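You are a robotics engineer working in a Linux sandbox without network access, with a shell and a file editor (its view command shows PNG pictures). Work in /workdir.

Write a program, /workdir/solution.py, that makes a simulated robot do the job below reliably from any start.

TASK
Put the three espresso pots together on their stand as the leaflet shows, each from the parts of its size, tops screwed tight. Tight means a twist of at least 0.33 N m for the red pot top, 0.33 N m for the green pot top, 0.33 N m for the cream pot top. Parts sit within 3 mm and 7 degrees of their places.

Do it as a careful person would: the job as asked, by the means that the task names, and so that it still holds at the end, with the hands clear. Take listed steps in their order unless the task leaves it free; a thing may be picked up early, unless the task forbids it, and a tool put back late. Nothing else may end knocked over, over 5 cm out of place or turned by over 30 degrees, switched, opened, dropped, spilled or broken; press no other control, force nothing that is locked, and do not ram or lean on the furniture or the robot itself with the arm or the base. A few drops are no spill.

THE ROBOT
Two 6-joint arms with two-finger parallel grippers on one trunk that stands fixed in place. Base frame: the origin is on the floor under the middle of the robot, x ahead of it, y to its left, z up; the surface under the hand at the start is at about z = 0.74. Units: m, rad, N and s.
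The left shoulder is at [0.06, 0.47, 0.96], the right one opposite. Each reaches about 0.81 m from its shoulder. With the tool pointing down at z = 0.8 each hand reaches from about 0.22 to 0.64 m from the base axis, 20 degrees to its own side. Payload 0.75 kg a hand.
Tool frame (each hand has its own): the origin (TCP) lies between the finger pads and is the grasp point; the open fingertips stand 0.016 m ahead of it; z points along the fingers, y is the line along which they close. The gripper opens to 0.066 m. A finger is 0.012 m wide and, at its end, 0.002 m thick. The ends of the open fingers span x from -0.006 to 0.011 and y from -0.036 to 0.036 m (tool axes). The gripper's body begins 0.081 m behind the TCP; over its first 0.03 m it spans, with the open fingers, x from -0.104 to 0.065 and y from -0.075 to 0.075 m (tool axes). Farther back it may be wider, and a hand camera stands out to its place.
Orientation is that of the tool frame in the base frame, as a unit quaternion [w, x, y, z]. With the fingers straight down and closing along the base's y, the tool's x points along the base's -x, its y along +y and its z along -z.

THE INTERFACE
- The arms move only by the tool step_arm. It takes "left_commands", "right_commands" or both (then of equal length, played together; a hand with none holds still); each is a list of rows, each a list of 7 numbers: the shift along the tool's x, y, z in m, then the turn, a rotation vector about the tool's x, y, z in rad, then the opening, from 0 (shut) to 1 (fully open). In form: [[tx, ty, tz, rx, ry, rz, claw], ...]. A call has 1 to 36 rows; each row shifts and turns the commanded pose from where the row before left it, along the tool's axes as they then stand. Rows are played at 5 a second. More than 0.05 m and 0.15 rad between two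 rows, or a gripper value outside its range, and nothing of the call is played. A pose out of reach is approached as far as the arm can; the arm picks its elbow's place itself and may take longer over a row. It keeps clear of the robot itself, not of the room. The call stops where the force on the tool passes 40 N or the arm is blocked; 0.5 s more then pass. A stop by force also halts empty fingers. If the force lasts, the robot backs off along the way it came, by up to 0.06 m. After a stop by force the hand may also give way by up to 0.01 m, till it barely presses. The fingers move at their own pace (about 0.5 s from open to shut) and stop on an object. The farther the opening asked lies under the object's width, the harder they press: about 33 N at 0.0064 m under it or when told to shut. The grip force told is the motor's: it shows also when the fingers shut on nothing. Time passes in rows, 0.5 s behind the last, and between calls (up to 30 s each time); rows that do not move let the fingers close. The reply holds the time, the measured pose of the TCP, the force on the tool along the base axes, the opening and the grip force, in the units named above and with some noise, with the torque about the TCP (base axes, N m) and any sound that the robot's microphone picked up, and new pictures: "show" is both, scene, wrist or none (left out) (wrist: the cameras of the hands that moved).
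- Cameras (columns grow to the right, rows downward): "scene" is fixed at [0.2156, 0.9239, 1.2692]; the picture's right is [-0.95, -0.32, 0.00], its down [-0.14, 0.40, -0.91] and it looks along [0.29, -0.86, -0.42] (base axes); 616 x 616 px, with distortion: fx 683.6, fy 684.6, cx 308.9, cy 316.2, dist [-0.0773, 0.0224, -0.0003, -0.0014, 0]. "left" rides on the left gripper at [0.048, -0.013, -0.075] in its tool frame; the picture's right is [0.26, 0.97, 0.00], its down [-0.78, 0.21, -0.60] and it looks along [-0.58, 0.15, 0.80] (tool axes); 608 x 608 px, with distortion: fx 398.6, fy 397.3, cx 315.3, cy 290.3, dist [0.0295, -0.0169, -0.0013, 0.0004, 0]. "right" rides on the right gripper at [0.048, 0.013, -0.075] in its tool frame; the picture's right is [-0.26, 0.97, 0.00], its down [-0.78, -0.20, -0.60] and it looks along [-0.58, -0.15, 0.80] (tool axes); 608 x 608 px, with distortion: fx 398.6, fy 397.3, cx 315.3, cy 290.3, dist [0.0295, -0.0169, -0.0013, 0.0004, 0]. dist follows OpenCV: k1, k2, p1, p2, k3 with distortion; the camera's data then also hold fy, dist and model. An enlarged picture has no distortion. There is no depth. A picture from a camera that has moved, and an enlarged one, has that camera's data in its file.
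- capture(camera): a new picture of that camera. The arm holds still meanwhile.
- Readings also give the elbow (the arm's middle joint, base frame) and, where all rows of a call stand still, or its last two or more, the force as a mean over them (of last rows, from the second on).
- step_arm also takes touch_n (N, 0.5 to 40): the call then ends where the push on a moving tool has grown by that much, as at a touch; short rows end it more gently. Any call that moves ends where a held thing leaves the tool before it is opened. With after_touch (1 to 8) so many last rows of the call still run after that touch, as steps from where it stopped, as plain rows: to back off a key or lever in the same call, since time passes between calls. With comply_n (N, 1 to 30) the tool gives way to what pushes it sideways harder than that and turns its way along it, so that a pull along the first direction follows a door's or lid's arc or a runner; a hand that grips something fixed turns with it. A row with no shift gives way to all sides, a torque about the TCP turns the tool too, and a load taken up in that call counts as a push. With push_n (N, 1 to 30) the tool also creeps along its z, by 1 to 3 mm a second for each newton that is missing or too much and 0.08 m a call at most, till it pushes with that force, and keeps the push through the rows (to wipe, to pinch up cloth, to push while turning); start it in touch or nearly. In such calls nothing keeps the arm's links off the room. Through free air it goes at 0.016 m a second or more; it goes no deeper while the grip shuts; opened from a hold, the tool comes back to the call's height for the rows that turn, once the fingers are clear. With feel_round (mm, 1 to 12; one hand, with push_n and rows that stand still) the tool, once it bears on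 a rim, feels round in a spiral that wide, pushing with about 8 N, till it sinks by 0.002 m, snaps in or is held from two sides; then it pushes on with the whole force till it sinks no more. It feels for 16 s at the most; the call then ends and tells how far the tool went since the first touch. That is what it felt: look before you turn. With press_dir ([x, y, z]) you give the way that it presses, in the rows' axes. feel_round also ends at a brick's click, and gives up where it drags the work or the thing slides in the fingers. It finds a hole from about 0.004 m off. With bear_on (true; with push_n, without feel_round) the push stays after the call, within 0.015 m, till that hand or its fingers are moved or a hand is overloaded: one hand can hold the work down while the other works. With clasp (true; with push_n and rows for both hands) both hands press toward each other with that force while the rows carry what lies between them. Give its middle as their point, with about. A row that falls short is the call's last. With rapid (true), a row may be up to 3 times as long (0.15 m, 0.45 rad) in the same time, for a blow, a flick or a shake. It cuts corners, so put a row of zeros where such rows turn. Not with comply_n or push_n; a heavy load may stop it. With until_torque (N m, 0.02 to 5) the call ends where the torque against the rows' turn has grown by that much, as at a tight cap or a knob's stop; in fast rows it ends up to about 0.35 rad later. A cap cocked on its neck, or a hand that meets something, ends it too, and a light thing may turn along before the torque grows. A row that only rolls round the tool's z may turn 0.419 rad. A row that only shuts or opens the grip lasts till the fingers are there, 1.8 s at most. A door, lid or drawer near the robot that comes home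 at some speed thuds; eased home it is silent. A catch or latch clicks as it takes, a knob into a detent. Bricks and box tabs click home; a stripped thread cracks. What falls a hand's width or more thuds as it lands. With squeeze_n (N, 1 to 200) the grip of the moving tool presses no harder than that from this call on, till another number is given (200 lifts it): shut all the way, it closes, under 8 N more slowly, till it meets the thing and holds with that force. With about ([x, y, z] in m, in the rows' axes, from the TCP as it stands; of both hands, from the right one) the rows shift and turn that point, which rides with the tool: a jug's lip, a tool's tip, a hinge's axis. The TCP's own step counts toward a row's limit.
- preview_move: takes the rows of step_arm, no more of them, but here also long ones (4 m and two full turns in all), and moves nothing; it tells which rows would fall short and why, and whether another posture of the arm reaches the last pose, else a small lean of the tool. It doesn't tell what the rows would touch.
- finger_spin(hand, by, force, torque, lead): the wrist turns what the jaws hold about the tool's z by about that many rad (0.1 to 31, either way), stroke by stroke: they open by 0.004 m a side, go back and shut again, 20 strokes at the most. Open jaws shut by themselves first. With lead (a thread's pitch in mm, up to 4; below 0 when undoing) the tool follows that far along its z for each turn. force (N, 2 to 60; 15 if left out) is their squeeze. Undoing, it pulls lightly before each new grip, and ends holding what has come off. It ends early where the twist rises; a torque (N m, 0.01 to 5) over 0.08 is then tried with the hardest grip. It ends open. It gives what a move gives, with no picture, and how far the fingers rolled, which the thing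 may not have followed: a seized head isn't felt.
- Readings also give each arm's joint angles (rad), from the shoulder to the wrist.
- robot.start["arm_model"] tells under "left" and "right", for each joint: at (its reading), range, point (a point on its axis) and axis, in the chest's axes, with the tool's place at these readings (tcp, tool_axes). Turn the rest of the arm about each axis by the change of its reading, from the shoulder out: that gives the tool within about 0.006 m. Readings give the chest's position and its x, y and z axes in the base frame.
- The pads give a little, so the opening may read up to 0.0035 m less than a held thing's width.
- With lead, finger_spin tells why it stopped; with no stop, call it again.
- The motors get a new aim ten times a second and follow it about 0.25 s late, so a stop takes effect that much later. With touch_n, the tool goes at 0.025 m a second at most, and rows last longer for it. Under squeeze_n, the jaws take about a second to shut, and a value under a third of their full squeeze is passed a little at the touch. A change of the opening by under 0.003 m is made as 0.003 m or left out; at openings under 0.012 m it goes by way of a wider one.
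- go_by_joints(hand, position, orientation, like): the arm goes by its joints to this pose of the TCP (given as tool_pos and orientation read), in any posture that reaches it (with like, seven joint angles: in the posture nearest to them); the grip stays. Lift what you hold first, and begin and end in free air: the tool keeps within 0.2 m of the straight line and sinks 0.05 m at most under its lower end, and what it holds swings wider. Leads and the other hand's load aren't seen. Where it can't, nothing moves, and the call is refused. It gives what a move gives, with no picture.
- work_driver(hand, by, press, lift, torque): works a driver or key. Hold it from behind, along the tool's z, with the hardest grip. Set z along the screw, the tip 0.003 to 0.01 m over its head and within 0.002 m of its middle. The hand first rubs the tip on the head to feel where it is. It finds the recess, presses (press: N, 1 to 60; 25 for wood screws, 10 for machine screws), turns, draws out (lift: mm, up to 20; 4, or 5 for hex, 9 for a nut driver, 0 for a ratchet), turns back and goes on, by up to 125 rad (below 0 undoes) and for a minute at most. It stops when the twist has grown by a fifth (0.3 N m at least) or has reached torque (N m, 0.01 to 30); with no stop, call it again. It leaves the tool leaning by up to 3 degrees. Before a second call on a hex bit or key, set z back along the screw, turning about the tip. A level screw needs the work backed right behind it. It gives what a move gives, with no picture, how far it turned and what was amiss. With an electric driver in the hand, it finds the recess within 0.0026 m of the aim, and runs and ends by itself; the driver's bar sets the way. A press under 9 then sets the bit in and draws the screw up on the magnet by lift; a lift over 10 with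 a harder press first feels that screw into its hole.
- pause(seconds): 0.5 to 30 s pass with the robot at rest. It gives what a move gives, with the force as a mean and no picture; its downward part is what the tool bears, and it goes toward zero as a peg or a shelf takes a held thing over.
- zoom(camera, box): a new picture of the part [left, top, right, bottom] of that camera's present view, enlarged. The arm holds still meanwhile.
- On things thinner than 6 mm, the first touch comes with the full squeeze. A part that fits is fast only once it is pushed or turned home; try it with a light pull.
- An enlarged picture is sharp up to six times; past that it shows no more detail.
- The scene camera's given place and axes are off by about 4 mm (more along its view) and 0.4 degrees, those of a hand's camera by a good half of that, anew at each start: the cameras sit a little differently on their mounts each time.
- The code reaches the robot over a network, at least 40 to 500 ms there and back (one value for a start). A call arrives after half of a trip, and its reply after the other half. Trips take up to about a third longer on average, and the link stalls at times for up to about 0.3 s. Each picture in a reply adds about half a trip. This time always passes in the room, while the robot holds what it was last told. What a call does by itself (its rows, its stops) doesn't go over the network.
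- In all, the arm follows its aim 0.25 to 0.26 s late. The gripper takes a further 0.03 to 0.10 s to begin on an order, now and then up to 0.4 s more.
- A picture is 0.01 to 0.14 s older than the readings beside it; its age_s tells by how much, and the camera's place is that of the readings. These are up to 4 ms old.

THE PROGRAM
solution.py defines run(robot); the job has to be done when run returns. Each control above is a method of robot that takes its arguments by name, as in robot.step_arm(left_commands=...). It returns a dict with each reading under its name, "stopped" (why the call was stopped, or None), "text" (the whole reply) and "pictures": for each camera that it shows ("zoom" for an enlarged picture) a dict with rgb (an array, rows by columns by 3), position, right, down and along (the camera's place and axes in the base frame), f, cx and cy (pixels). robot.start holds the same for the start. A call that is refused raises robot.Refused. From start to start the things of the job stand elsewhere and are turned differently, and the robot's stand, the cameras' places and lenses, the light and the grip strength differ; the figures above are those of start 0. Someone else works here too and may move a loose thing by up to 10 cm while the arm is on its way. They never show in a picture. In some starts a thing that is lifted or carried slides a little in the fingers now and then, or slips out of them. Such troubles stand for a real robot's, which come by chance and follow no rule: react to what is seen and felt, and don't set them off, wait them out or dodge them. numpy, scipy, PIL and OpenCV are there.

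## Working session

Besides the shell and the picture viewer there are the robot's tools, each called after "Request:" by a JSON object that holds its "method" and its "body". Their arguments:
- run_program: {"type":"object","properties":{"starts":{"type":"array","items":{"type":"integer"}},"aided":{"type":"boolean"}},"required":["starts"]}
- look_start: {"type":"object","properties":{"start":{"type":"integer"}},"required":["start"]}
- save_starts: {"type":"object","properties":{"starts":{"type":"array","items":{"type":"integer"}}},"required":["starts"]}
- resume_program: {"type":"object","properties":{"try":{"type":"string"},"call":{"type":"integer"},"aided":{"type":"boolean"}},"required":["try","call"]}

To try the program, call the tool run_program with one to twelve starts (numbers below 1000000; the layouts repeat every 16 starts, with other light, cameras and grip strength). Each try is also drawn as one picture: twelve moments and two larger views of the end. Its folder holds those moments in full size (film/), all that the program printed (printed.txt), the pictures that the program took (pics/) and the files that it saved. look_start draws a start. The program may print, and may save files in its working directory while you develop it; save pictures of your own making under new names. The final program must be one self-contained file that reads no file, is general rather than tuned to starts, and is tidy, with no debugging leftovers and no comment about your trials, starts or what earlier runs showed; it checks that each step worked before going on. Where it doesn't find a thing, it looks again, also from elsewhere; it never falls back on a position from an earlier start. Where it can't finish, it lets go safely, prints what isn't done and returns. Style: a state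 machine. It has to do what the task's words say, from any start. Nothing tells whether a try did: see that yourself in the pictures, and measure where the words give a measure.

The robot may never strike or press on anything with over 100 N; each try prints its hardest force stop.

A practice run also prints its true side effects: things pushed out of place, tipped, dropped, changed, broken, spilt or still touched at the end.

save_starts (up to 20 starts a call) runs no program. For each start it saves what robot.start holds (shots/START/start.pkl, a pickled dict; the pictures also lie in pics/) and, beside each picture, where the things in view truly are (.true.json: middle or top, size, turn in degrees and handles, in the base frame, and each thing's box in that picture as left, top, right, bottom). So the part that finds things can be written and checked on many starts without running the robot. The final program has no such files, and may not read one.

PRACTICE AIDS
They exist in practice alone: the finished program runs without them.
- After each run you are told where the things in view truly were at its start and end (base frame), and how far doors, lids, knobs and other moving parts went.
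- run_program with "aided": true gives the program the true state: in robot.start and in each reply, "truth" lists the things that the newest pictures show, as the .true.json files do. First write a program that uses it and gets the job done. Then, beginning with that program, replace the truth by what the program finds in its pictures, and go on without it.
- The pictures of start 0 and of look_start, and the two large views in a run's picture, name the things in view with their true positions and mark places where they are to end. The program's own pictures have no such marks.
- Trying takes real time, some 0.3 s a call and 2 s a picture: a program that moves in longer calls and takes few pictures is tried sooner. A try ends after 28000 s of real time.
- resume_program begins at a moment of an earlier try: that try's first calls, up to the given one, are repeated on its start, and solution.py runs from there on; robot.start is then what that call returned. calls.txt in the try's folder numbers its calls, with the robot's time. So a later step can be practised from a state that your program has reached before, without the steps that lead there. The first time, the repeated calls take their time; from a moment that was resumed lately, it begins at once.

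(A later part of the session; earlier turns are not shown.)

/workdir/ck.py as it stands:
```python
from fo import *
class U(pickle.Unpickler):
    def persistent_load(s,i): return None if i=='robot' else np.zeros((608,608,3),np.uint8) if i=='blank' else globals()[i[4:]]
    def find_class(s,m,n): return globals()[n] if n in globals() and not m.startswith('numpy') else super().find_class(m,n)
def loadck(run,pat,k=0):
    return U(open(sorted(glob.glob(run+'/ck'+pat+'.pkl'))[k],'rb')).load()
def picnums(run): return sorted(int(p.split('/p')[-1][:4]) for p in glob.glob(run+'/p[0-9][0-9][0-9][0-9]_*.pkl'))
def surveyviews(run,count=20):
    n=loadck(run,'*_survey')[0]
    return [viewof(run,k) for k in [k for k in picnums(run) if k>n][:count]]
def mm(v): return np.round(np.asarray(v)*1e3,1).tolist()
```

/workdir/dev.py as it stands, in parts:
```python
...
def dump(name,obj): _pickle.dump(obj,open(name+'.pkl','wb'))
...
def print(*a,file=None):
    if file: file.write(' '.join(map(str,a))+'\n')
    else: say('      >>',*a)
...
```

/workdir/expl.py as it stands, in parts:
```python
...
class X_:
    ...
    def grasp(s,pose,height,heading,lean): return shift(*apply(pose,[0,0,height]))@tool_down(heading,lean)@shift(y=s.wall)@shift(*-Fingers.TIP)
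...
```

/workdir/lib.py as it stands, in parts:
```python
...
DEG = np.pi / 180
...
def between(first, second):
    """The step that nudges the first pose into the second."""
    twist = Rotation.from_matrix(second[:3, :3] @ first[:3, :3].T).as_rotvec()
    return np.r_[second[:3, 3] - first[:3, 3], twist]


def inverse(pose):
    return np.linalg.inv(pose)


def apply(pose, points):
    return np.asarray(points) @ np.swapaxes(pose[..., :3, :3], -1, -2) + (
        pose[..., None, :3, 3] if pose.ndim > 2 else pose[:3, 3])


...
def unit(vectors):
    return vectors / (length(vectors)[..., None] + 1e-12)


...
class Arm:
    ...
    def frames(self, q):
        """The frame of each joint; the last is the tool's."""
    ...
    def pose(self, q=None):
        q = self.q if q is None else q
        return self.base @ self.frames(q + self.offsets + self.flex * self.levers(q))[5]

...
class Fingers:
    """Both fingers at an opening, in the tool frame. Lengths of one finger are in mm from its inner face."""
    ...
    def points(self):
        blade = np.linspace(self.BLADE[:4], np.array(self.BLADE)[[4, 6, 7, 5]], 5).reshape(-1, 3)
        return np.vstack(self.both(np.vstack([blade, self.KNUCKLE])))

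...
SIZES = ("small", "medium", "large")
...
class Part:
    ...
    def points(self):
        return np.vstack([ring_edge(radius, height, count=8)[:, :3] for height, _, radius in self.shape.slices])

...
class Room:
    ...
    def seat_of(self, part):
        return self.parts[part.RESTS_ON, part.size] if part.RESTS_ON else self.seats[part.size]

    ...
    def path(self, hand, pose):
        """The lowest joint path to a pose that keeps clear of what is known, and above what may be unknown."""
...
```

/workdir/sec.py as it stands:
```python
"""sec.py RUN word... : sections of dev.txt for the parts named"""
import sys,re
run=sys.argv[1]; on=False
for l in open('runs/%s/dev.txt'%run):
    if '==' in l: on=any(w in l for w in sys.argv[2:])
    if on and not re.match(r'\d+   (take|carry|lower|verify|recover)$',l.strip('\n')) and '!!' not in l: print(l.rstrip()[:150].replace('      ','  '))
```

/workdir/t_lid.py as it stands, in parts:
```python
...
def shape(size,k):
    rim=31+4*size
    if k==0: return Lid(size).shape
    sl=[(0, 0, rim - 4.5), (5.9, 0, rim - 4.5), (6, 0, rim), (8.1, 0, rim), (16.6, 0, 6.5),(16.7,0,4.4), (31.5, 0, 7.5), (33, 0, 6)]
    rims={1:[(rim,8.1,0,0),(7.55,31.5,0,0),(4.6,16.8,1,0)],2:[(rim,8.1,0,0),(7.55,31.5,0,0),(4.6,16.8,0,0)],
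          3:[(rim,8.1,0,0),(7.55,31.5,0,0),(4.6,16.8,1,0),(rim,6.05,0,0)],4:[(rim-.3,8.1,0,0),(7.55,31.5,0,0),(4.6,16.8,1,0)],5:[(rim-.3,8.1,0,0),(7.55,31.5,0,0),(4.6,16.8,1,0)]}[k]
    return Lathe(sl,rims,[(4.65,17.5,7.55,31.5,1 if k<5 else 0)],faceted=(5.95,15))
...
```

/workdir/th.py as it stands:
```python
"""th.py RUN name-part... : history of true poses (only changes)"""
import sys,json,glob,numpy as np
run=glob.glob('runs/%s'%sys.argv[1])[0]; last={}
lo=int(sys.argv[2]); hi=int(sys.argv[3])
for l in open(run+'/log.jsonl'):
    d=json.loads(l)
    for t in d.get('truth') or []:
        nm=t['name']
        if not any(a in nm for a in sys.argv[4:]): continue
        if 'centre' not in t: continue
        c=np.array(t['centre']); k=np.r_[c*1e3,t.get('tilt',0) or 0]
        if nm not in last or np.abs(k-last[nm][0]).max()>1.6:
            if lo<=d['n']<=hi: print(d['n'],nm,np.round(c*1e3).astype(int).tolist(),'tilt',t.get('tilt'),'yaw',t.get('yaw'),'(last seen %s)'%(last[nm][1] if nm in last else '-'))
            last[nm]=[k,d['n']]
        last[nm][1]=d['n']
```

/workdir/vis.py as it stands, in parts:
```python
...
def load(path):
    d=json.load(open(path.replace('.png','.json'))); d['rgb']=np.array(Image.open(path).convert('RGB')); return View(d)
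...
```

```bash
cd /workdir; python3 sec.py 049_start75 "top" | cut -c1-130 | sed -n '25,70p'; python3 th.py 049_start75 505 620 "green pot top" | head -30;  python3 th.py 049_start75 180 232 "small coffee"; grep -n -B6 -A12 "held thing left" runs/049_start75/dev.txt | cut -c1-140 | head -40; python3 fo.py 049_start75 196 199 222 345 351 468 500 512 049_start73 440 470 500 520
```

```text
  >> In state carry: the medium top is not seen in the fingers
  held_fit 515 medium top n56 sup 0.29 [-15.2, -14.8, 4.8] tilt 24.2
  >> In state lower: a pose is out of the right arm's reach
  held_fit 520 medium top n53 sup 0.35 [-0.4, 0.0, -0.6] tilt 0.6
  held_fit 522 medium top n57 sup 0.31 [0.5, -0.1, -0.6] tilt 0.8
  settled 522 534 False [-0.4, 1.7, 1.4]
  sink 534 538 [-0.5, 1.6, 17.0] q [ 0.69  0.78  1.4   3.01  0.26 -2.95]
  >> In state lower: a pose is out of the right arm's reach
  held_fit 542 medium top n52 sup 0.33 [-1.0, -0.4, 0.8] tilt 0.4
  >> In state lower: a pose is out of the right arm's reach
  held_fit 547 medium top n53 sup 0.35 [0.2, 0.1, -0.2] tilt 1.6
  >> In state lower: a pose is out of the right arm's reach
  held_fit 552 medium top n53 sup 0.33 [-0.1, 0.0, 0.1] tilt 1.1
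  >> In state lower: a pose is out of the right arm's reach
  held_fit 557 medium top n51 sup 0.29 [-0.1, -0.2, 0.2] tilt 1.9
  >> In state lower: a pose is out of the right arm's reach
  held_fit 564 medium top n51 sup 0.32 [0.2, 0.1, 0.0] tilt 16.8
  >> In state lower: a pose is out of the right arm's reach
  held_fit 571 medium top n52 sup 0.35 [0.0, -0.1, -0.4] tilt 2.1
  held_fit 573 medium top n50 sup 0.26 [0.1, -0.3, 0.6] tilt 0.6
  settled 573 578 True [-0.2, -0.1, 1.2]
  sink 578 582 [0.5, 1.2, 7.2] q [ 1.29  0.89  1.55 -2.27  0.7   2.54]
  held_fit 584 medium top n51 sup 0.28 [0.1, 0.3, 0.6] tilt 0.6
  settled 584 592 True [-0.2, 0.1, 0.1]
  sink 592 596 [-0.4, 1.8, 5.6] q [ 1.29  0.89  1.55 -2.27  0.7   2.53]
  held_fit 598 medium top n49 sup 0.27 [0.3, 0.4, 0.6] tilt 2.0
  settled 598 605 True [-0.3, -0.4, -0.9]
  sink 605 609 [0.3, 0.4, 4.6] q [ 1.29  0.89  1.55 -2.26  0.7   2.56]
611   finish
  >> Not done: the small basket is not in its place.
  >> Not done: the large basket is not in its place.
  >> Not done: the small gasket is not in its place.
  >> Not done: the large gasket is not in its place.
  >> Not done: the small disc is not in its place.
  >> Not done: the large disc is not in its place.
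  >> Not done: the small top is not in its place.
  >> Not done: the medium top is not in its place.
  >> Not done: the large top is not in its place.
  >> Not done: the small lid is not in its place.
  >> Not done: the medium lid is not in its place.
  >> Not done: the large lid is not in its place.
192 small coffee basket [522, -428, 773] tilt 5 yaw -174.0 (last seen 191)
194 small coffee basket [521, -427, 821] tilt 6 yaw -174.0 (last seen 193)
195 small coffee basket [424, -48, 878] tilt 6 yaw -135.0 (last seen 194)
198 small coffee basket [476, -75, 807] tilt 5 yaw -135.0 (last seen 197)
200 small coffee basket [476, -75, 805] tilt 5 yaw -134.0 (last seen 199)
201 small coffee basket [474, -77, 802] tilt 6 yaw -135.0 (last seen 200)
202 small coffee basket [475, -75, 801] tilt 6 yaw -134.0 (last seen 201)
203 small coffee basket [475, -75, 794] tilt 21 yaw -131.0 (last seen 202)
218 small coffee basket [474, -71, 798] tilt 30 yaw -129.0 (last seen 217)
220 small coffee basket [476, -71, 847] tilt 30 yaw -130.0 (last seen 219)
221 small coffee basket [423, -78, 854] tilt 14 yaw -78.0 (last seen 220)
224 small coffee basket [473, -72, 808] tilt 20 yaw -81.0 (last seen 223)
226 small coffee basket [473, -74, 804] tilt 20 yaw -82.0 (last seen 225)
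228 small coffee basket [473, -74, 794] tilt 22 yaw -85.0 (last seen 227)
20-      examined 107 medium boiler n218 sup 0.52 [-0.7, 0.1, 1.3] tilt 0.4
21-107   align
22-      flat_fit 109 medium boiler n169 sup 0.49 [-0.8, -0.9, -2.3] tilt 0.5
23-109   take
24-      open 53.5 of 53.3
25-116   carry
26:      >> In state carry: the left arm was stopped: stopped in row 7 (left hand): the held thing left the tool; the commanded pose is now 
27:      !! recover stopped in row 7 (left hand): the held thing left the tool; the commanded pose is now the measured one open 6.5
28-117   recover
29-      !! locate None open 0.0
30-120   locate
31-126 == approach medium boiler left cost 2.41 final True pitch 1.00 at [589.8, 175.7, 747.4]
32-      examined 128 medium boiler n212 sup 0.56 [-0.9, -0.9, 2.4] tilt 9.0
33-128   align
34-      flat_fit 130 medium boiler n186 sup 0.50 [1.2, 2.6, -4.8] tilt 9.8
35-130   take
36-      open 53.3 of 53.3
37-136   carry
38-      held_fit 138 medium boiler n144 sup 0.58 [-0.4, 0.2, 0.3] tilt 1.6
39-      seat_fit 139 ring n18 sup 0.64 [-0.0, -0.4, -0.0] tilt 0.0
```

```bash
cd /workdir; python3 sec.py 049_start73 "top" | cut -c1-130 | head -90
```

```text
581 == approach small top left cost 0.12 final True pitch 0.18 at [432.2, 381.2, 745.8]
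581   sight
  seat_fit 583 small boiler n99 sup 0.27 [-1.8, -2.9, 0.0] tilt 0.0
  seat_fit 583 small boiler n94 sup 0.14 [-0.1, 0.5, -0.0] tilt 0.0
  >> In state sight: the place of the small top is not seen
587 == approach small top left cost 0.13 final True pitch 0.14 at [432.2, 381.2, 745.8]
587   sight
  seat_fit 589 small boiler n97 sup 0.25 [-1.5, -2.3, 0.0] tilt 0.0
  seat_fit 589 small boiler n97 sup 0.25 [-1.4, -2.3, 0.0] tilt 0.0
  >> In state sight: the place of the small top is not seen
593 == approach small top left cost 0.19 final True pitch 0.18 at [432.2, 381.2, 745.8]
593   sight
  seat_fit 595 small boiler n118 sup 0.33 [-1.8, -1.6, 0.1] tilt 0.0
  seat_fit 595 small boiler n95 sup 0.15 [0.2, 0.1, 0.0] tilt 0.0
  >> In state sight: the place of the small top is not seen
599 == approach medium top left cost 1.06 final True pitch 0.61 at [430.3, 242.6, 746.6]
599   sight
  seat_fit 601 medium boiler n99 sup 0.31 [-0.5, 1.4, 0.1] tilt 0.0
  seat_fit 601 medium boiler n100 sup 0.35 [0.5, 1.6, 0.0] tilt 0.0
  >> In state sight: the place of the medium top is not seen
605 == approach medium top left cost 1.08 final True pitch 0.61 at [430.3, 242.6, 746.6]
605   sight
  seat_fit 607 medium boiler n79 sup 0.44 [-0.1, 1.6, 0.0] tilt 0.0
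607 == approach medium top left cost 1.08 final True pitch 0.61 at [430.3, 242.6, 746.6]
  examined 609 medium top n143 sup 0.75 [0.5, 1.2, 1.6] tilt 0.2
609   align
  flat_fit 611 medium top n161 sup 0.75 [-0.8, -0.6, 0.0] tilt 0.1
  unsettled 614 619 [-0.9, 0.3, -2.4, 2.7, -0.1, 4.9]
  open 3.8 of 2.6
  held_fit 623 medium top n95 sup 0.23 [-0.0, -1.7, 0.6] tilt 1.0
  >> In state carry: the medium top is not seen in the fingers
  held_fit 628 medium top n93 sup 0.24 [-0.4, -1.7, 0.8] tilt 0.9
  >> In state carry: the medium top is not seen in the fingers
  held_fit 633 medium top n93 sup 0.25 [-0.3, -1.8, 0.8] tilt 1.4
  held_fit 635 medium top n95 sup 0.31 [-0.2, 0.0, 0.2] tilt 0.2
  settled 635 637 True [-0.1, -0.2, -0.4]
  sink 637 645 [0.1, -0.9, 2.8] q [-0.86  0.8   1.05  0.4   0.77 -0.83]
  placed_fit 649 medium top n184 sup 0.71 [0.5, -0.9, 1.1] tilt 0.1
  offset [0.4, -0.8, -0.0] choose True False
649 == approach large top left cost 1.72 final True pitch 0.81 at [667.6, 474.6, 749.6]
649   sight
  seat_fit 651 large boiler n66 sup 0.57 [-0.4, 0.1, 0.1] tilt 0.0
651 == approach large top left cost 1.72 final True pitch 0.81 at [667.6, 474.6, 749.6]
  examined 653 large top n140 sup 0.81 [0.4, 0.5, 0.3] tilt 0.3
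653   align
  flat_fit 655 large top n177 sup 0.60 [-0.1, 0.6, -0.5] tilt 0.2
  open 4.6 of 2.6
  held_fit 667 large top n80 sup 0.45 [1.0, 1.5, 1.3] tilt 2.6
  held_fit 669 large top n77 sup 0.62 [0.6, -0.7, 0.1] tilt 1.1
  settled 669 671 True [0.3, 0.2, -0.3]
  sink 671 679 [0.2, -0.7, 1.8] q [-0.67  0.86  0.95 -0.11  0.57  0.35]
  placed_fit 683 large top n179 sup 0.70 [0.6, -0.7, 0.0] tilt 0.1
  offset [0.5, -0.6, -0.0] choose True False
683 == enter large top
  examined 685 large top n135 sup 0.87 [-0.1, -0.4, 0.4] tilt 0.2
  unsettled 690 695 [0.7, 0.6, 1.8, -1.5, 20.9, -30.9]
  way left [1.21 0.85 0.42] span 47.9 of 52.1 q [-0.76  0.95  0.82  0.75  0.71 -0.94]
  fz 14/11/18:2:-87,0 14/12/19:3:-88,0 14/12/19:3:-88,0 14/12/20:3:-88,0 14/12/19:3:-88,0 14/13/20:3:-88,0 14/12/20:2:-88,0 14/14/
  twists [0.19, 0.23, 0.21, 0.25, 0.21, 0.25, 0.23, 0.21, 0.23, 0.25, 0.21, 0.24, 0.24, -0.07, 0.31, 0.59, 0.83] turned 14.3
814   leave
  examined 818 large top n132 sup 0.82 [-1.8, 1.8, -0.1] tilt 0.1
  offset [-1.6, 1.1, -4.7] choose True True
818 == approach small top left cost 0.19 final True pitch 0.25 at [432.2, 381.2, 745.8]
818   sight
  seat_fit 820 small boiler n115 sup 0.30 [-3.0, -0.8, -0.0] tilt 0.0
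  seat_fit 820 small boiler n93 sup 0.17 [0.0, 0.2, 0.1] tilt 0.0
  >> In state sight: the place of the small top is not seen
824 == approach small top left cost 0.15 final True pitch 0.14 at [432.2, 381.2, 745.8]
824   sight
  seat_fit 826 small boiler n124 sup 0.35 [-3.0, -0.3, 0.0] tilt 0.0
  seat_fit 826 small boiler n105 sup 0.22 [-0.1, -0.0, 0.0] tilt 0.0
  >> In state sight: the place of the small top is not seen
830 == approach small top left cost 0.21 final True pitch 0.18 at [432.2, 381.2, 745.8]
830   sight
  seat_fit 832 small boiler n122 sup 0.37 [-3.0, -0.7, 0.0] tilt 0.0
832 == approach small top left cost 0.21 final True pitch 0.18 at [432.2, 381.2, 745.8]
  examined 834 small top n118 sup 0.70 [-0.1, -1.6, 2.4] tilt 0.2
834   align
  flat_fit 836 small top n171 sup 0.82 [0.2, 0.1, 0.1] tilt 0.2
  open 3.5 of 2.6
  held_fit 842 small top n133 sup 0.72 [0.3, -1.0, -0.5] tilt 0.9
  held_fit 844 small top n133 sup 0.72 [0.1, -0.1, 0.0] tilt 0.3
  settled 844 845 True [-0.3, -0.0, -1.3]
  sink 845 852 [0.7, -0.7, 3.0] q [-0.75  0.7   1.2   0.2   1.03  0.15]
  placed_fit 856 small top n161 sup 0.73 [0.4, 0.3, 1.4] tilt 0.1
  offset [0.3, 0.2, -0.0] choose True False
856 == enter small top
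  examined 858 small top n173 sup 0.78 [0.2, 0.4, 1.5] tilt 0.3
  unsettled 859 864 [-0.6, 0.0, 3.2, 1.0, -1.9, 1.8]
  way left [0.13 0.35 0.56] span 31.9 of 36.1 q [-0.72  0.69  1.23  0.31  0.93 -0.74]
```

```bash
cd /workdir; python3 fo.py 049_start75 196 222 345 351 468 504 510 515 049_start73 583 595 623 635; grep -A12 "^504   take" runs/049_start75/dev.txt | cut -c1-140;  python3 th.py 049_start75 0 700 "small pot boiler" "green"
```

```text
504   take
      open 5.2 of 2.6
508   carry
      held_fit 510 medium top n106 sup 0.22 [-0.0, -0.6, 0.4] tilt 1.8
      >> In state carry: the medium top is not seen in the fingers
      !! recover None open 5.2
510   recover
513   carry
      held_fit 515 medium top n56 sup 0.29 [-15.2, -14.8, 4.8] tilt 24.2
515   lower
      >> In state lower: a pose is out of the right arm's reach
      !! recover None open 5.2
515   recover
1 small pot boiler [472, 218, 773] tilt 0 yaw -100.0 (last seen -)
1 green pot lid [730, -248, 756] tilt 0 yaw 95.0 (last seen -)
88 small pot boiler [471, 217, 790] tilt 0 yaw -100.0 (last seen 87)
89 small pot boiler [425, -77, 812] tilt 0 yaw 165.0 (last seen 88)
92 small pot boiler [476, -76, 786] tilt 1 yaw 165.0 (last seen 91)
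95 small pot boiler [477, -78, 786] tilt 2 yaw 165.0 (last seen 94)
96 small pot boiler [477, -76, 784] tilt 1 yaw 165.0 (last seen 95)
97 small pot boiler [477, -75, 782] tilt 1 yaw 165.0 (last seen 96)
98 small pot boiler [477, -76, 780] tilt 1 yaw 165.0 (last seen 97)
99 small pot boiler [477, -76, 777] tilt 1 yaw 165.0 (last seen 98)
218 small pot boiler [477, -74, 777] tilt 1 yaw 165.0 (last seen 217)
342 small pot boiler [475, -77, 780] tilt 6 yaw 161.0 (last seen 341)
386 small pot boiler [476, -75, 777] tilt 0 yaw 156.0 (last seen 385)
```

View /workdir/v/a.png

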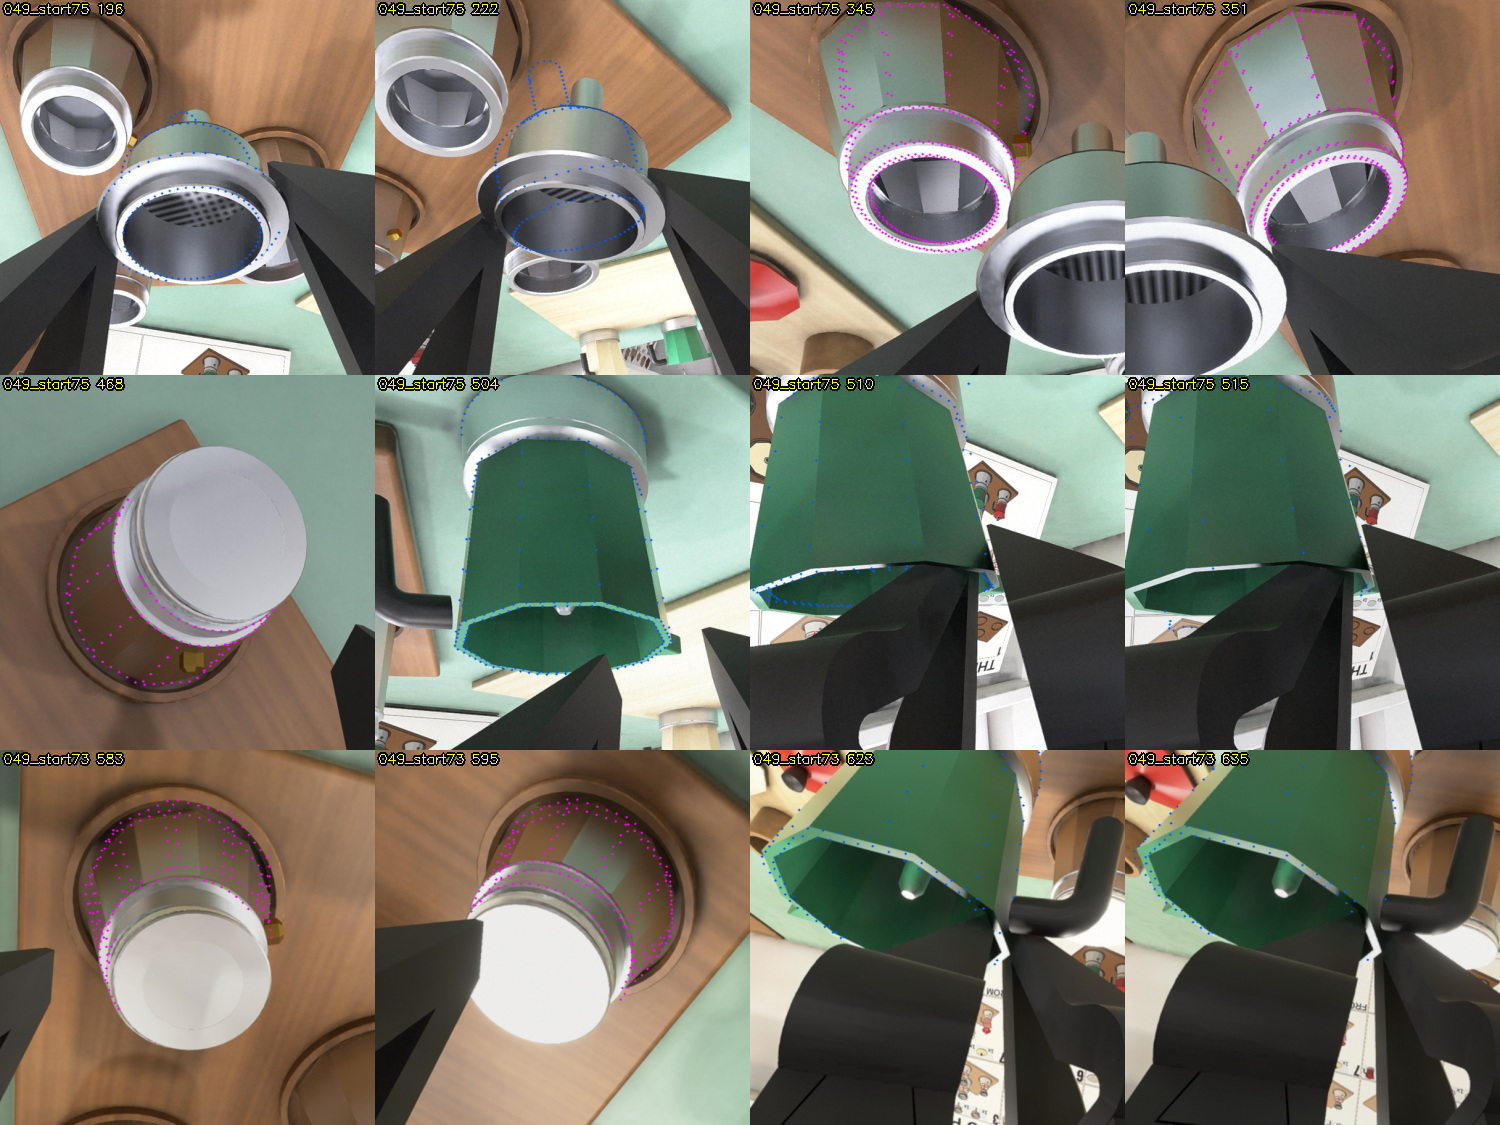

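```bash
cd /workdir; python3 - <<'E'
import glob,os,time,json
for r in sorted(glob.glob('runs/049*')):
    c=sorted((int(os.path.basename(p)[2:6]),os.path.getmtime(p)) for p in glob.glob(r+'/ck*.pkl'))
    t0=c[0][1]; out=[]
    for n in (36,77,200,400,600,800,1000,1200,1300):
        k=[x for x in c if x[0]>=n]
        if k: out.append('%d:%.0f'%(k[0][0],(k[0][1]-t0)/60))
    L=[json.loads(l) for l in open(r+'/log.jsonl')]
    print(r,time.strftime('%T',time.gmtime(t0)),out,'end %d:%.0f'%(c[-1][0],(c[-1][1]-t0)/60),'pics',sum(l['call'] in('zoom','capture') for l in L))
E
awk 'NR%12==0' /tmp/mem.log | head -20; head -c 1500 runs/049_start78/calls.txt | tail -8; tail -3 runs/049_start78/printed.txt; cat runs/049_start78/printed.txt | head -20
```

```text
runs/049_start68 09:28:03 ['36:1', '77:5', '203:10', '406:18', '612:32', '800:44', '1018:58'] end 1050:60 pics 157
runs/049_start69 09:28:00 ['36:1', '77:6', '207:10', '400:18', '602:27'] end 792:38 pics 165
runs/049_start70 09:27:20 ['36:1', '77:5', '201:9', '405:18', '607:27', '808:42', '1010:53'] end 1097:57 pics 197
runs/049_start71 09:27:59 ['36:1', '77:5', '203:9', '401:18', '609:26', '800:39', '1003:52', '1200:69'] end 1293:73 pics 187
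runs/049_start72 09:28:01 ['36:1', '77:6', '206:12', '401:21', '633:37', '838:50', '1096:71', '1239:85', '1300:88'] end 1300:88 pics 159
runs/049_start73 09:27:17 ['36:1', '77:5', '204:9', '400:17', '601:25', '814:39', '1117:63', '1202:66'] end 1248:68 pics 174
runs/049_start74 09:27:17 ['36:1', '77:5', '201:10', '400:20', '636:36', '811:47', '1002:61'] end 1025:62 pics 148
runs/049_start75 09:26:42 ['36:1', '77:7', '204:12', '404:19', '611:30'] end 612:30 pics 145
runs/049_start76 09:26:40 ['36:1', '77:4', '203:8', '401:16', '628:30', '846:44', '1007:52'] end 1062:55 pics 166
runs/049_start77 09:26:38 ['36:1', '77:4', '200:9', '401:20', '632:34', '801:45'] end 875:48 pics 136
runs/049_start78 09:26:40 ['42:1', '83:5', '204:10', '405:19', '601:31', '855:49'] end 970:53 pics 144
runs/049_start79 09:27:21 ['36:1', '77:4', '200:9', '400:18', '751:40', '800:42'] end 803:42 pics 128
09:31:00 Mem: 3984 3030 256 13 940 954
09:37:00 Mem: 3984 2644 728 13 857 1340
09:43:00 Mem: 3984 2658 787 13 787 1325
09:49:00 Mem: 3984 2651 835 13 750 1332
09:55:00 Mem: 3984 2653 950 13 637 1331
10:01:01 Mem: 3984 2425 1275 13 541 1558
10:07:01 Mem: 3984 2204 1578 13 461 1779
10:13:01 Mem: 3984 2017 1779 13 447 1967
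10:19:01 Mem: 3984 1832 1980 13 430 2151
10:25:01 Mem: 3984 1380 2522 13 340 2604
10:31:01 Mem: 3984 1049 2885 13 309 2935
10:37:02 Mem: 3984 826 3148 13 269 3158
10:43:02 Mem: 3984 620 3374 13 226 3363
10:49:02 Mem: 3984 605 3403 13 200 3379
10:55:02 Mem: 3984 602 3405 13 201 3381
11:01:02 Mem: 3984 412 2856 13 972 3571
74 122.3 s step_arm
75 122.4 s capture
76 124.7 s step_arm
77 124.8 s capture
78 126.9 s step_arm
79 127.0 s capture
80 128.7 s step_arm
81
```

```bash
cd /workdir; cat > pl.py <<'E'
"""placement statistics"""
from ck import *
import json,re
NAME={'Gasket':'gasket','Disc':'filter disc','Basket':'coffee basket','Boiler':'pot boiler'}
def truths(run):
    T={};out={}
    for l in open(run+'/log.jsonl'):
        d=json.loads(l)
        for t in d.get('truth') or []:
            if 'centre' in t: T[t['name']]=(np.array(t['centre']),t.get('tilt',0) or 0,d['n'],t.get('yaw'))
        out[d['n']]=(dict(T),d)
    return out
def events(run):
    L=truths(run); cks=sorted(glob.glob(run+'/ck*.pkl'),key=os.path.getmtime)
    for i,c in enumerate(cks):
        if c.endswith('_verify.pkl') and cks[i-1].endswith('_lower.pkl'):
            try: n0,_,j0=U(open(cks[i-1],'rb')).load(); n,_,j=U(open(c,'rb')).load()
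            except Exception as e: print(e); continue
            yield L,n0,j0,n,j
if __name__=='__main__':
  rows=[]
  for run in sorted(sum((glob.glob('runs/%s*'%a) for a in sys.argv[1:]),[])):
    for L,n0,j0,n,j in events(run):
        p=j.part; k=type(p).__name__
        if k not in('Gasket','Disc','Basket'): continue
        nm='%s %s'%(SIZES[p.size],NAME[k]); sn='%s %s'%(SIZES[p.size],NAME[p.RESTS_ON.__name__])
        T,d=L[n-2]; T2=L[n+2][0]
        if nm not in T or sn not in T: continue
        seat=j.room.seat_of(p); ref=T[sn][0]+[0,0,seat.shape.height/2+p.level+p.shape.height/2]
        pitch=np.arccos(-j.way.grasp[2,2]); tool=p.pose@inverse(j0.hand.load_pose) if 0 else j.station
        ay=tool[:3,Y]*[1,1,0]; ay=unit(ay); ax=np.cross([0,0,1],ay); 
        if ax@tool[:3,X]>0: ax=-ax
        ax0=unit(j.hand.frames(j.hand.q)[0][:3,X])
        e=(T[nm][0]-ref)*1e3; e2=(T2[nm][0]-ref)*1e3
        lp=j.hand.load_pose; tip=apply(inverse(lp),Fingers(j0.hand.opening).points())[:,Z].min()*1e3
        dg=(lp@j.way.grasp); off=(lp-inverse(j.way.grasp))[:3,3]*1e3; rot=between(inverse(j.way.grasp),lp)[3:]/DEG
        rows.append((k,run[5:],n,p.size,p.setbacks,j.hand.side,pitch,e@ax,e@ay,e[2],T[nm][1],e2@ax,e2@ay,e2[2],T2[nm][1],tip,off,rot,j0.hand.opening*1e3-p.width*1e3))
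  pickle.dump(rows,open('pl.pkl','wb'))
E
timeout 550 python3 pl.py 043 048_start51 048_start57 049; python3 - <<'E'
import pickle,numpy as np
R=pickle.load(open('/workdir/pl.pkl','rb'))
for r in sorted([r for r in R if r[0]=='Disc'],key=lambda r:r[6]):
    ok=r[13]<1.6 and r[14]<=1
    print(r[1][2:3]+r[1][9:],r[2],'s%d b%d %s p%.2f'%(r[3],r[4],r[5][0],r[6]),'rel %4.1f %4.1f %4.1f t%d'%r[7:11],'-> %4.1f %4.1f %4.1f t%d'%r[11:15],'tip %.1f gap %.1f'%(r[15],r[9]-.7-3+r[15]),'' if ok else 'XX')
E
```

```text
Traceback (most recent call last):
  File "/workdir/pl.py", line 30, in <module>
    pitch=np.arccos(-j.way.grasp[2,2]); tool=p.pose@inverse(j0.hand.load_pose) if 0 else j.station
                                                                                         ^^^^^^^^^
AttributeError: 'Job' object has no attribute 'station'
Traceback (most recent call last):
  File "<stdin>", line 2, in <module>
FileNotFoundError: [Errno 2] No such file or directory: '/workdir/pl.pkl'
```

```bash
cd /workdir; sed -i 's/tool=p.pose@inverse(j0.hand.load_pose) if 0 else j.station/tool=j.hand.pose()/' pl.py; timeout 550 python3 pl.py 043 048_start51 048_start57 049; cat > pl2.py <<'E'
import pickle,numpy as np,sys
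R=pickle.load(open('/workdir/pl.pkl','rb'))
for r in sorted([r for r in R if r[0]==sys.argv[1]],key=lambda r:r[6]):
    ok=r[13]<1.6 and r[14]<=1
    print(r[1][2:3]+'_'+r[1][9:],r[2],'s%d b%d %s p%.2f'%(r[3],r[4],r[5][0],r[6]),'rel %4.1f %4.1f %4.1f t%d'%r[7:11],'> %4.1f %4.1f %4.1f t%d'%r[11:15],*(['gap %.1f'%(r[9]-.7-3+r[15])] if r[0]=='Disc' else [np.round(r[16]).astype(int).tolist(),np.round(r[17]).astype(int).tolist(),'%.1f'%r[18]]),'' if ok else 'XX')
E
python3 pl2.py Disc
```

```text
3_36 480 s0 b0 r p0.00 rel  0.7 -0.7  5.0 t1 >  0.0  1.4  1.0 t0 gap -0.1 
3_42 548 s1 b0 r p0.00 rel -0.7 -0.8  5.0 t1 >  1.6 -2.7  1.0 t0 gap 0.1 
9_68 393 s0 b0 r p0.00 rel  1.6 -1.2  5.0 t1 >  2.0  0.9  3.0 t5 gap -0.2 XX
9_72 371 s0 b0 r p0.00 rel  0.7  0.7  6.0 t0 >  0.7  0.7  1.0 t0 gap 1.1 
9_74 407 s1 b0 r p0.00 rel  0.7 -0.7  5.0 t0 >  0.7 -0.7  1.0 t0 gap 0.4 
9_78 349 s1 b0 r p0.00 rel  0.9 -0.5  3.0 t1 >  0.5  0.9  1.0 t0 gap -1.5 
3_0 422 s1 b0 r p0.05 rel -2.2  0.4  4.0 t1 > -1.4 -0.2  1.0 t0 gap 0.0 
9_76 421 s1 b0 r p0.10 rel  1.4  0.3  5.0 t1 > -25.8 -33.4 -37.0 t68 gap -0.3 XX
3_35 586 s1 b1 l p0.15 rel -0.7  0.7  6.0 t1 >  1.4 -0.1  1.0 t0 gap -0.8 
9_77 444 s1 b0 r p0.20 rel -0.5  0.8  4.0 t0 > -0.5  0.8 -0.0 t0 gap -1.2 
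9_79 396 s0 b0 r p0.20 rel  1.4 -0.3  4.0 t1 >  1.4 -0.3  1.0 t0 gap -0.4 
3_34 410 s0 b0 r p0.25 rel -0.9 -0.5  3.0 t0 > -1.3  0.4  1.0 t0 gap -0.4 
3_41 834 s0 b2 l p0.25 rel  0.6 -0.8  5.0 t0 >  0.6 -0.8  1.0 t0 gap 2.1 
9_69 587 s1 b1 r p0.25 rel  0.7 -0.7  6.0 t1 > 38.8 52.3 -44.0 t44 gap -0.0 XX
9_71 655 s0 b4 l p0.30 rel  0.9 -0.3  1.0 t0 >  0.9 -0.3  1.0 t0 gap -3.5 
3_0 392 s0 b1 l p0.30 rel -0.6 -0.8  5.0 t0 >  0.0  0.0  1.0 t0 gap 0.5 
9_71 501 s0 b0 l p0.30 rel  2.2  0.3  2.0 t1 > -3.0 -0.9  2.0 t4 gap -1.7 XX
9_73 508 s0 b0 l p0.30 rel  0.2  1.4  3.0 t0 >  0.2  1.4  1.0 t0 gap 0.3 
3_0 369 s0 b0 r p0.35 rel  0.0  0.0  6.0 t0 > -1.3  8.9  4.0 t4 gap 0.4 XX
3_34 436 s1 b0 r p0.35 rel  1.4 -0.3  6.0 t1 > -0.6  0.8  3.0 t6 gap -0.3 XX
3_35 614 s2 b0 r p0.35 rel -3.5  1.0  3.0 t1 > -3.5  1.0  2.0 t2 gap -2.6 XX
3_36 514 s1 b0 r p0.35 rel  0.0  0.0  3.0 t1 >  0.0  0.0 -0.0 t0 gap -2.4 
9_68 426 s1 b0 r p0.35 rel  0.1 -1.4  2.0 t3 >  0.0  0.0  1.0 t0 gap -5.2 
9_78 318 s0 b0 r p0.35 rel -0.1  1.4  7.0 t0 >  0.3 -4.2  3.0 t5 gap 1.0 XX
3_33 444 s1 b0 l p0.40 rel  0.0  0.0  7.0 t1 > -5.4  2.8  4.0 t3 gap 0.5 XX
3_42 507 s0 b0 r p0.40 rel  0.7 -0.7  5.0 t1 > -0.1 -2.8  4.0 t3 gap -0.1 XX
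9_72 413 s1 b1 r p0.40 rel  1.7 -1.1  5.0 t0 >  0.0  0.0  1.0 t0 gap -1.4 
9_72 431 s2 b0 r p0.40 rel  0.6 -0.8  6.0 t0 >  1.8 -3.7  4.0 t2 gap 0.8 XX
3_38 628 s2 b0 r p0.45 rel  0.0  0.0  7.0 t1 > -1.1 -1.7  1.0 t0 gap 0.7 
9_68 446 s2 b0 r p0.45 rel  1.9 -1.1  5.0 t1 >  0.8  0.6  1.0 t0 gap -0.2 
9_70 595 s2 b0 r p0.45 rel  0.8  0.7  4.0 t0 >  0.0  0.0  2.0 t2 gap -0.3 XX
9_72 490 s2 b2 r p0.45 rel  0.7 -1.2  5.0 t179 >  0.4 -2.2  3.0 t180 gap 4.9 XX
9_74 389 s0 b1 l p0.45 rel  1.4  0.3  3.0 t3 >  1.4  0.3  1.0 t0 gap -0.4 
9_74 428 s2 b0 r p0.50 rel  0.7 -0.7  5.0 t1 >  1.4 -0.0  1.0 t0 gap -0.3 
3_35 545 s0 b0 l p0.55 rel -1.4  0.1  5.0 t0 > -1.4  0.1  1.0 t0 gap 3.0 
8_51 768 s0 b0 l p0.55 rel  1.3  1.8  4.0 t1 >  1.3  1.8  1.0 t0 gap 1.5 
9_76 397 s0 b0 r p0.55 rel  0.6 -0.8  5.0 t1 >  0.0  0.0  1.0 t0 gap 0.1 
9_78 368 s2 b0 r p0.55 rel  1.1 -1.9  6.0 t0 >  0.8 -0.5  1.0 t0 gap 0.9 
3_35 568 s1 b0 r p0.60 rel  2.2 -0.1  5.0 t1 >  2.4 -12.1  4.0 t3 gap -0.3 XX
8_57 460 s1 b0 r p0.60 rel  0.0  0.0  5.0 t1 >  0.8 -0.6  1.0 t0 gap -0.7 
9_73 529 s1 b0 r p0.60 rel  0.0  0.0  5.0 t0 >  0.6  0.8  1.0 t0 gap -0.5 
9_79 427 s1 b0 r p0.60 rel  0.6  0.8  5.0 t0 >  0.0  0.0  1.0 t0 gap -0.1 
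3_38 507 s0 b0 r p0.65 rel  1.7 -1.1  5.0 t1 >  3.1 -4.4  3.0 t3 gap 0.3 XX
9_76 447 s2 b0 r p0.65 rel  1.4 -0.0  4.0 t0 >  1.4 -0.0  1.0 t0 gap -0.9 
3_33 497 s2 b0 l p0.70 rel  2.2  0.1  3.0 t2 >  0.9 -0.4  1.0 t0 gap -1.9 
3_34 485 s2 b0 r p0.70 rel  2.0 -1.1  5.0 t1 >  1.1 -1.7  2.0 t1 gap 0.1 XX
9_70 572 s0 b0 r p0.70 rel  0.7 -0.7  6.0 t0 >  1.5 -1.3  1.0 t0 gap 0.9 
9_71 548 s1 b0 r p0.70 rel  2.2 -0.5  6.0 t0 >  2.0  0.9  3.0 t4 gap 0.7 XX
9_71 617 s2 b0 l p0.70 rel  1.8  0.8  5.0 t0 >  1.4  1.8  1.0 t0 gap 2.6 
3_37 395 s0 b0 r p0.75 rel -1.4  0.1  2.0 t0 > -0.7 -0.7  1.0 t0 gap -3.7 
3_37 422 s2 b0 r p0.75 rel  0.8  0.6  7.0 t1 >  0.5  2.8  1.0 t0 gap 0.2 
3_38 583 s1 b0 l p0.75 rel  0.1  1.4  3.0 t2 > -0.1 -1.4  3.0 t4 gap 0.5 XX
8_57 506 s2 b0 l p0.75 rel  1.7  1.0  4.0 t0 >  0.9  0.5  1.0 t0 gap 1.2 
9_69 552 s0 b0 r p0.75 rel  0.7 -0.8  2.0 t0 >  0.7 -0.8  1.0 t0 gap -3.4 
9_73 579 s2 b0 l p0.75 rel -0.0  1.4  3.0 t0 >  0.7  2.1  1.0 t0 gap 0.2 
9_77 499 s2 b0 r p0.75 rel  1.5 -1.4  6.0 t0 >  0.1 -1.4  1.0 t0 gap 0.1 
9_75 463 s1 b0 r p0.80 rel  0.4 -1.4  7.0 t0 > -1.0 -1.7  1.0 t0 gap 0.2 
3_33 390 s0 b0 r p0.90 rel -3.4  1.3  6.0 t1 > -2.8  0.5  3.0 t4 gap 0.9 XX
```

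```bash
cd /workdir; python3 pl2.py Gasket
```

```text
3_36 442 s0 b0 r p0.00 rel -0.7  0.7  6.8 t3 >  0.0  0.0  0.8 t0 [0, 0, -3] [-5, -2, 0] 0.3 
3_42 486 s1 b0 r p0.00 rel  0.0  0.0  5.7 t2 > -1.6  1.3  0.7 t0 [0, 1, -3] [3, -1, 0] 0.3 
9_68 308 s0 b0 r p0.00 rel  0.8  0.6  4.8 t1 > -0.3  2.2  2.8 t5 [0, 1, -1] [0, 0, 0] 0.1 XX
9_72 293 s0 b0 r p0.00 rel -0.6 -2.2  3.8 t1 > -0.6 -2.2  2.8 t5 [0, -1, -2] [-3, -2, 0] 0.1 XX
9_74 287 s1 b0 r p0.00 rel  0.0  0.0  3.7 t1 >  0.0 -1.4  0.7 t0 [0, 0, -2] [2, 0, 0] 0.2 
9_78 279 s1 b0 r p0.00 rel  1.2 -1.9  3.7 t1 >  0.4 -1.4  0.7 t0 [1, 0, -3] [-2, 0, 0] -0.0 
3_0 346 s1 b0 r p0.05 rel -0.8  0.6  7.7 t3 > -0.8  0.6  0.7 t0 [0, 0, -1] [-5, 0, 0] 0.1 
9_76 350 s1 b0 r p0.05 rel  0.8 -0.6  4.7 t1 >  0.8 -0.6  0.7 t0 [0, 0, -3] [-3, -1, 0] -0.1 
3_34 289 s0 b0 r p0.20 rel -0.0 -1.4  5.8 t0 > -2.2 -2.1  2.8 t6 [0, 0, -2] [-1, 0, 0] 0.2 XX
9_77 347 s1 b0 r p0.20 rel -0.5  0.9  4.7 t1 > -0.5  0.9  0.7 t0 [2, 0, 0] [0, 1, 0] -0.3 
9_79 254 s0 b0 r p0.20 rel  1.4 -0.2  3.8 t0 >  0.8  0.6  1.8 t4 [0, 1, -1] [1, -3, -1] -0.0 XX
3_41 771 s0 b0 l p0.25 rel -0.6  0.8  1.8 t1 > -0.6  0.8  0.8 t0 [3, 0, 0] [0, 0, 1] -0.9 
9_69 388 s1 b0 r p0.25 rel  0.0  2.2  3.7 t1 >  0.0  2.2  1.7 t3 [0, 0, -1] [0, 0, 0] -0.1 XX
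9_71 369 s0 b0 l p0.25 rel  0.0  0.0  5.8 t0 >  0.6 -0.8  0.8 t0 [0, 0, -3] [4, 0, -1] 0.3 
9_73 335 s0 b0 l p0.25 rel  0.0  0.0  5.8 t0 >  0.2  1.4  0.8 t0 [0, 1, -3] [3, 0, -1] 0.4 
3_0 327 s0 b0 r p0.30 rel  0.0  0.0  4.8 t1 > -0.6  0.8  0.8 t0 [0, 0, -2] [-2, 0, 1] 0.1 
9_78 256 s0 b0 r p0.30 rel  0.9  0.5  4.8 t0 >  0.9  0.5  0.8 t0 [1, 1, -1] [1, 0, 0] -0.0 
3_34 322 s1 b0 r p0.35 rel -1.4  0.1  5.7 t1 > -2.6  3.0  1.7 t5 [1, 1, -3] [1, -3, 0] -0.2 XX
3_35 489 s2 b0 r p0.35 rel  2.7  0.7  3.7 t1 >  2.7  0.7  2.7 t4 [1, 0, 0] [-3, 0, 1] -0.8 XX
3_36 458 s1 b0 r p0.35 rel -0.6 -0.8  4.7 t0 > -0.6 -0.8  0.7 t0 [1, 0, -2] [2, 0, 0] -0.3 
8_51 447 s2 b0 r p0.35 rel  1.4 -1.4  7.7 t6 >  0.7 -0.7  6.7 t8 [2, 0, -1] [-1, 0, 1] -0.4 XX
9_68 341 s1 b0 r p0.35 rel  0.9  0.5  3.7 t1 >  0.5 -0.9  0.7 t0 [2, 0, -1] [2, -1, -1] -0.7 
9_72 354 s2 b0 r p0.35 rel  0.8 -0.6  3.7 t1 >  0.8 -0.6  0.7 t0 [3, 0, -1] [-1, 1, 0] -0.4 
3_33 317 s1 b0 r p0.40 rel  0.0  0.0  1.7 t2 >  0.3 -1.0  0.7 t0 [5, 0, -1] [-1, 0, 0] -1.1 
3_38 473 s2 b0 r p0.40 rel  0.0  0.0  3.7 t1 > -1.7  1.1  1.7 t3 [1, 0, 0] [0, -1, 0] -0.8 XX
3_42 456 s0 b0 r p0.40 rel -0.1 -1.4  3.8 t1 > -0.1 -1.4  0.8 t0 [2, 0, -2] [-2, 1, 1] -0.4 
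9_68 360 s2 b0 r p0.40 rel  0.8  0.6  4.7 t1 >  0.8  0.6  1.7 t2 [4, 0, -1] [0, 1, 0] -0.7 XX
9_70 445 s2 b1 r p0.40 rel  0.8 -0.5  2.7 t1 > -0.6  2.8  1.7 t3 [2, 0, -1] [-1, 0, 1] -0.7 XX
9_72 334 s1 b0 r p0.40 rel  0.0  0.0  3.7 t1 >  0.0  0.0  0.7 t0 [3, 0, -1] [2, 0, -1] -1.3 
9_74 267 s0 b0 r p0.40 rel  1.4 -0.2  4.8 t1 >  0.8  0.6  0.8 t0 [2, 0, -1] [0, 0, 0] -0.3 
9_74 304 s2 b0 r p0.45 rel  0.0  0.0  5.7 t0 >  0.0  0.0  0.7 t0 [3, 0, -3] [1, 4, -1] -1.1 
3_33 351 s2 b0 l p0.50 rel  2.2  0.3  5.7 t1 >  2.2  0.3  2.7 t4 [1, 0, -2] [-2, -2, 1] -1.1 XX
9_76 327 s0 b0 r p0.50 rel  0.8  0.6  5.8 t0 >  0.0  0.0  0.8 t0 [2, 0, -2] [0, 1, 0] -0.2 
3_35 419 s0 b0 l p0.55 rel  0.8  0.7  3.8 t1 >  0.1  1.4  0.8 t0 [4, 0, -2] [0, 0, 0] -1.0 
3_35 447 s1 b0 r p0.55 rel  0.0  0.0  5.7 t3 >  0.0  0.0  1.7 t3 [4, 0, 0] [0, 3, -1] -1.3 XX
8_51 302 s0 b0 l p0.55 rel  0.7  0.7  3.8 t0 >  0.7  0.7  1.8 t4 [4, 0, -1] [0, 0, 0] -1.1 XX
9_78 301 s2 b0 r p0.55 rel  0.9 -0.5  4.7 t1 >  0.9 -0.5  0.7 t0 [4, 0, -2] [0, -1, 0] -0.8 
9_79 286 s1 b0 r p0.55 rel  1.4  0.1  5.7 t0 >  0.8 -0.6  2.7 t4 [2, 0, -3] [-2, -2, 2] -0.6 XX
8_57 394 s1 b0 r p0.60 rel  0.0  0.0  3.7 t0 >  0.0  0.0  0.7 t0 [2, 0, -2] [3, -1, -2] -1.3 
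9_73 387 s1 b0 r p0.60 rel  2.2  0.3  8.7 t5 >  2.2  0.3  2.7 t4 [3, 0, -1] [8, -1, -4] -1.0 XX
9_76 372 s2 b0 r p0.60 rel  0.4 -1.4  6.7 t1 >  0.4 -1.4  0.7 t0 [6, 0, -1] [1, 2, 0] -0.8 
3_38 402 s0 b1 r p0.65 rel  0.3 -1.4  3.8 t3 >  0.8 -0.6  0.8 t0 [4, 0, -2] [0, 1, -1] -0.6 
9_70 324 s0 b0 r p0.65 rel  1.8 -0.9  4.8 t1 >  1.8 -0.9  2.8 t5 [3, 0, -1] [0, 0, 1] -0.9 XX
3_38 444 s1 b0 l p0.70 rel  0.7 -0.8  5.7 t2 >  0.7 -0.8  0.7 t0 [3, 0, -2] [-1, -1, 1] -0.8 
9_69 349 s0 b1 r p0.70 rel -1.7  1.5  3.8 t4 > -0.4  0.9  1.8 t3 [3, -1, -1] [-1, 4, 0] -0.6 XX
9_71 392 s1 b0 r p0.70 rel  0.8 -0.6  7.7 t2 >  0.0  0.0  0.7 t0 [4, 0, -2] [0, -1, 0] -1.4 
9_71 440 s2 b0 l p0.70 rel  0.5  1.3  4.7 t1 >  1.4  1.7  2.7 t3 [2, 0, 0] [0, -1, 0] -1.1 XX
9_73 450 s2 b0 l p0.70 rel  0.9  0.4  4.7 t1 >  0.9  0.4  1.7 t3 [3, 0, -2] [0, 0, 1] -1.0 XX
9_77 269 s0 b0 r p0.70 rel -6.7 -0.5  5.8 t2 > -8.1 -0.2  1.8 t14 [0, 0, 4] [-1, 3, 1] -0.7 XX
3_34 382 s2 b0 r p0.75 rel -1.2  0.7  5.7 t2 > -1.0 -0.3  1.7 t3 [1, 0, -6] [2, 0, 1] -0.9 XX
3_37 341 s0 b0 r p0.75 rel  0.0  0.0  8.7 t1 >  0.4 -0.9  0.8 t0 [6, 0, -1] [1, -1, -2] -0.5 
3_37 368 s2 b0 r p0.75 rel -1.4 -0.2  4.7 t1 > -0.6 -0.8  1.7 t2 [1, 0, 0] [0, 1, 0] -0.8 XX
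8_57 437 s2 b0 l p0.75 rel  0.9  0.5  5.7 t2 >  0.9  0.5  1.7 t3 [5, 0, -3] [0, -1, 0] -1.3 XX
9_69 434 s2 b0 r p0.75 rel  1.4  0.3  5.7 t0 >  2.2 -0.3  2.7 t3 [3, 0, -2] [0, -2, 1] -0.8 XX
9_70 385 s1 b0 l p0.75 rel -6.4 -0.3  5.7 t3 > -7.1  0.5  1.7 t9 [-1, 0, 2] [0, -1, -1] -0.5 XX
9_75 417 s1 b0 r p0.75 rel  1.4  0.4  5.7 t2 >  0.9 -0.5  1.7 t3 [5, 0, -1] [1, 1, 0] -1.3 XX
9_77 374 s2 b0 r p0.75 rel -1.4 -0.1  3.7 t2 > -1.4 -0.1  0.7 t0 [3, 0, -2] [0, 3, 1] -0.7 
3_33 289 s0 b0 l p0.80 rel  0.8 -0.6  5.8 t1 >  0.8 -0.6  0.8 t0 [4, 0, -2] [0, 1, -1] -0.7 
```

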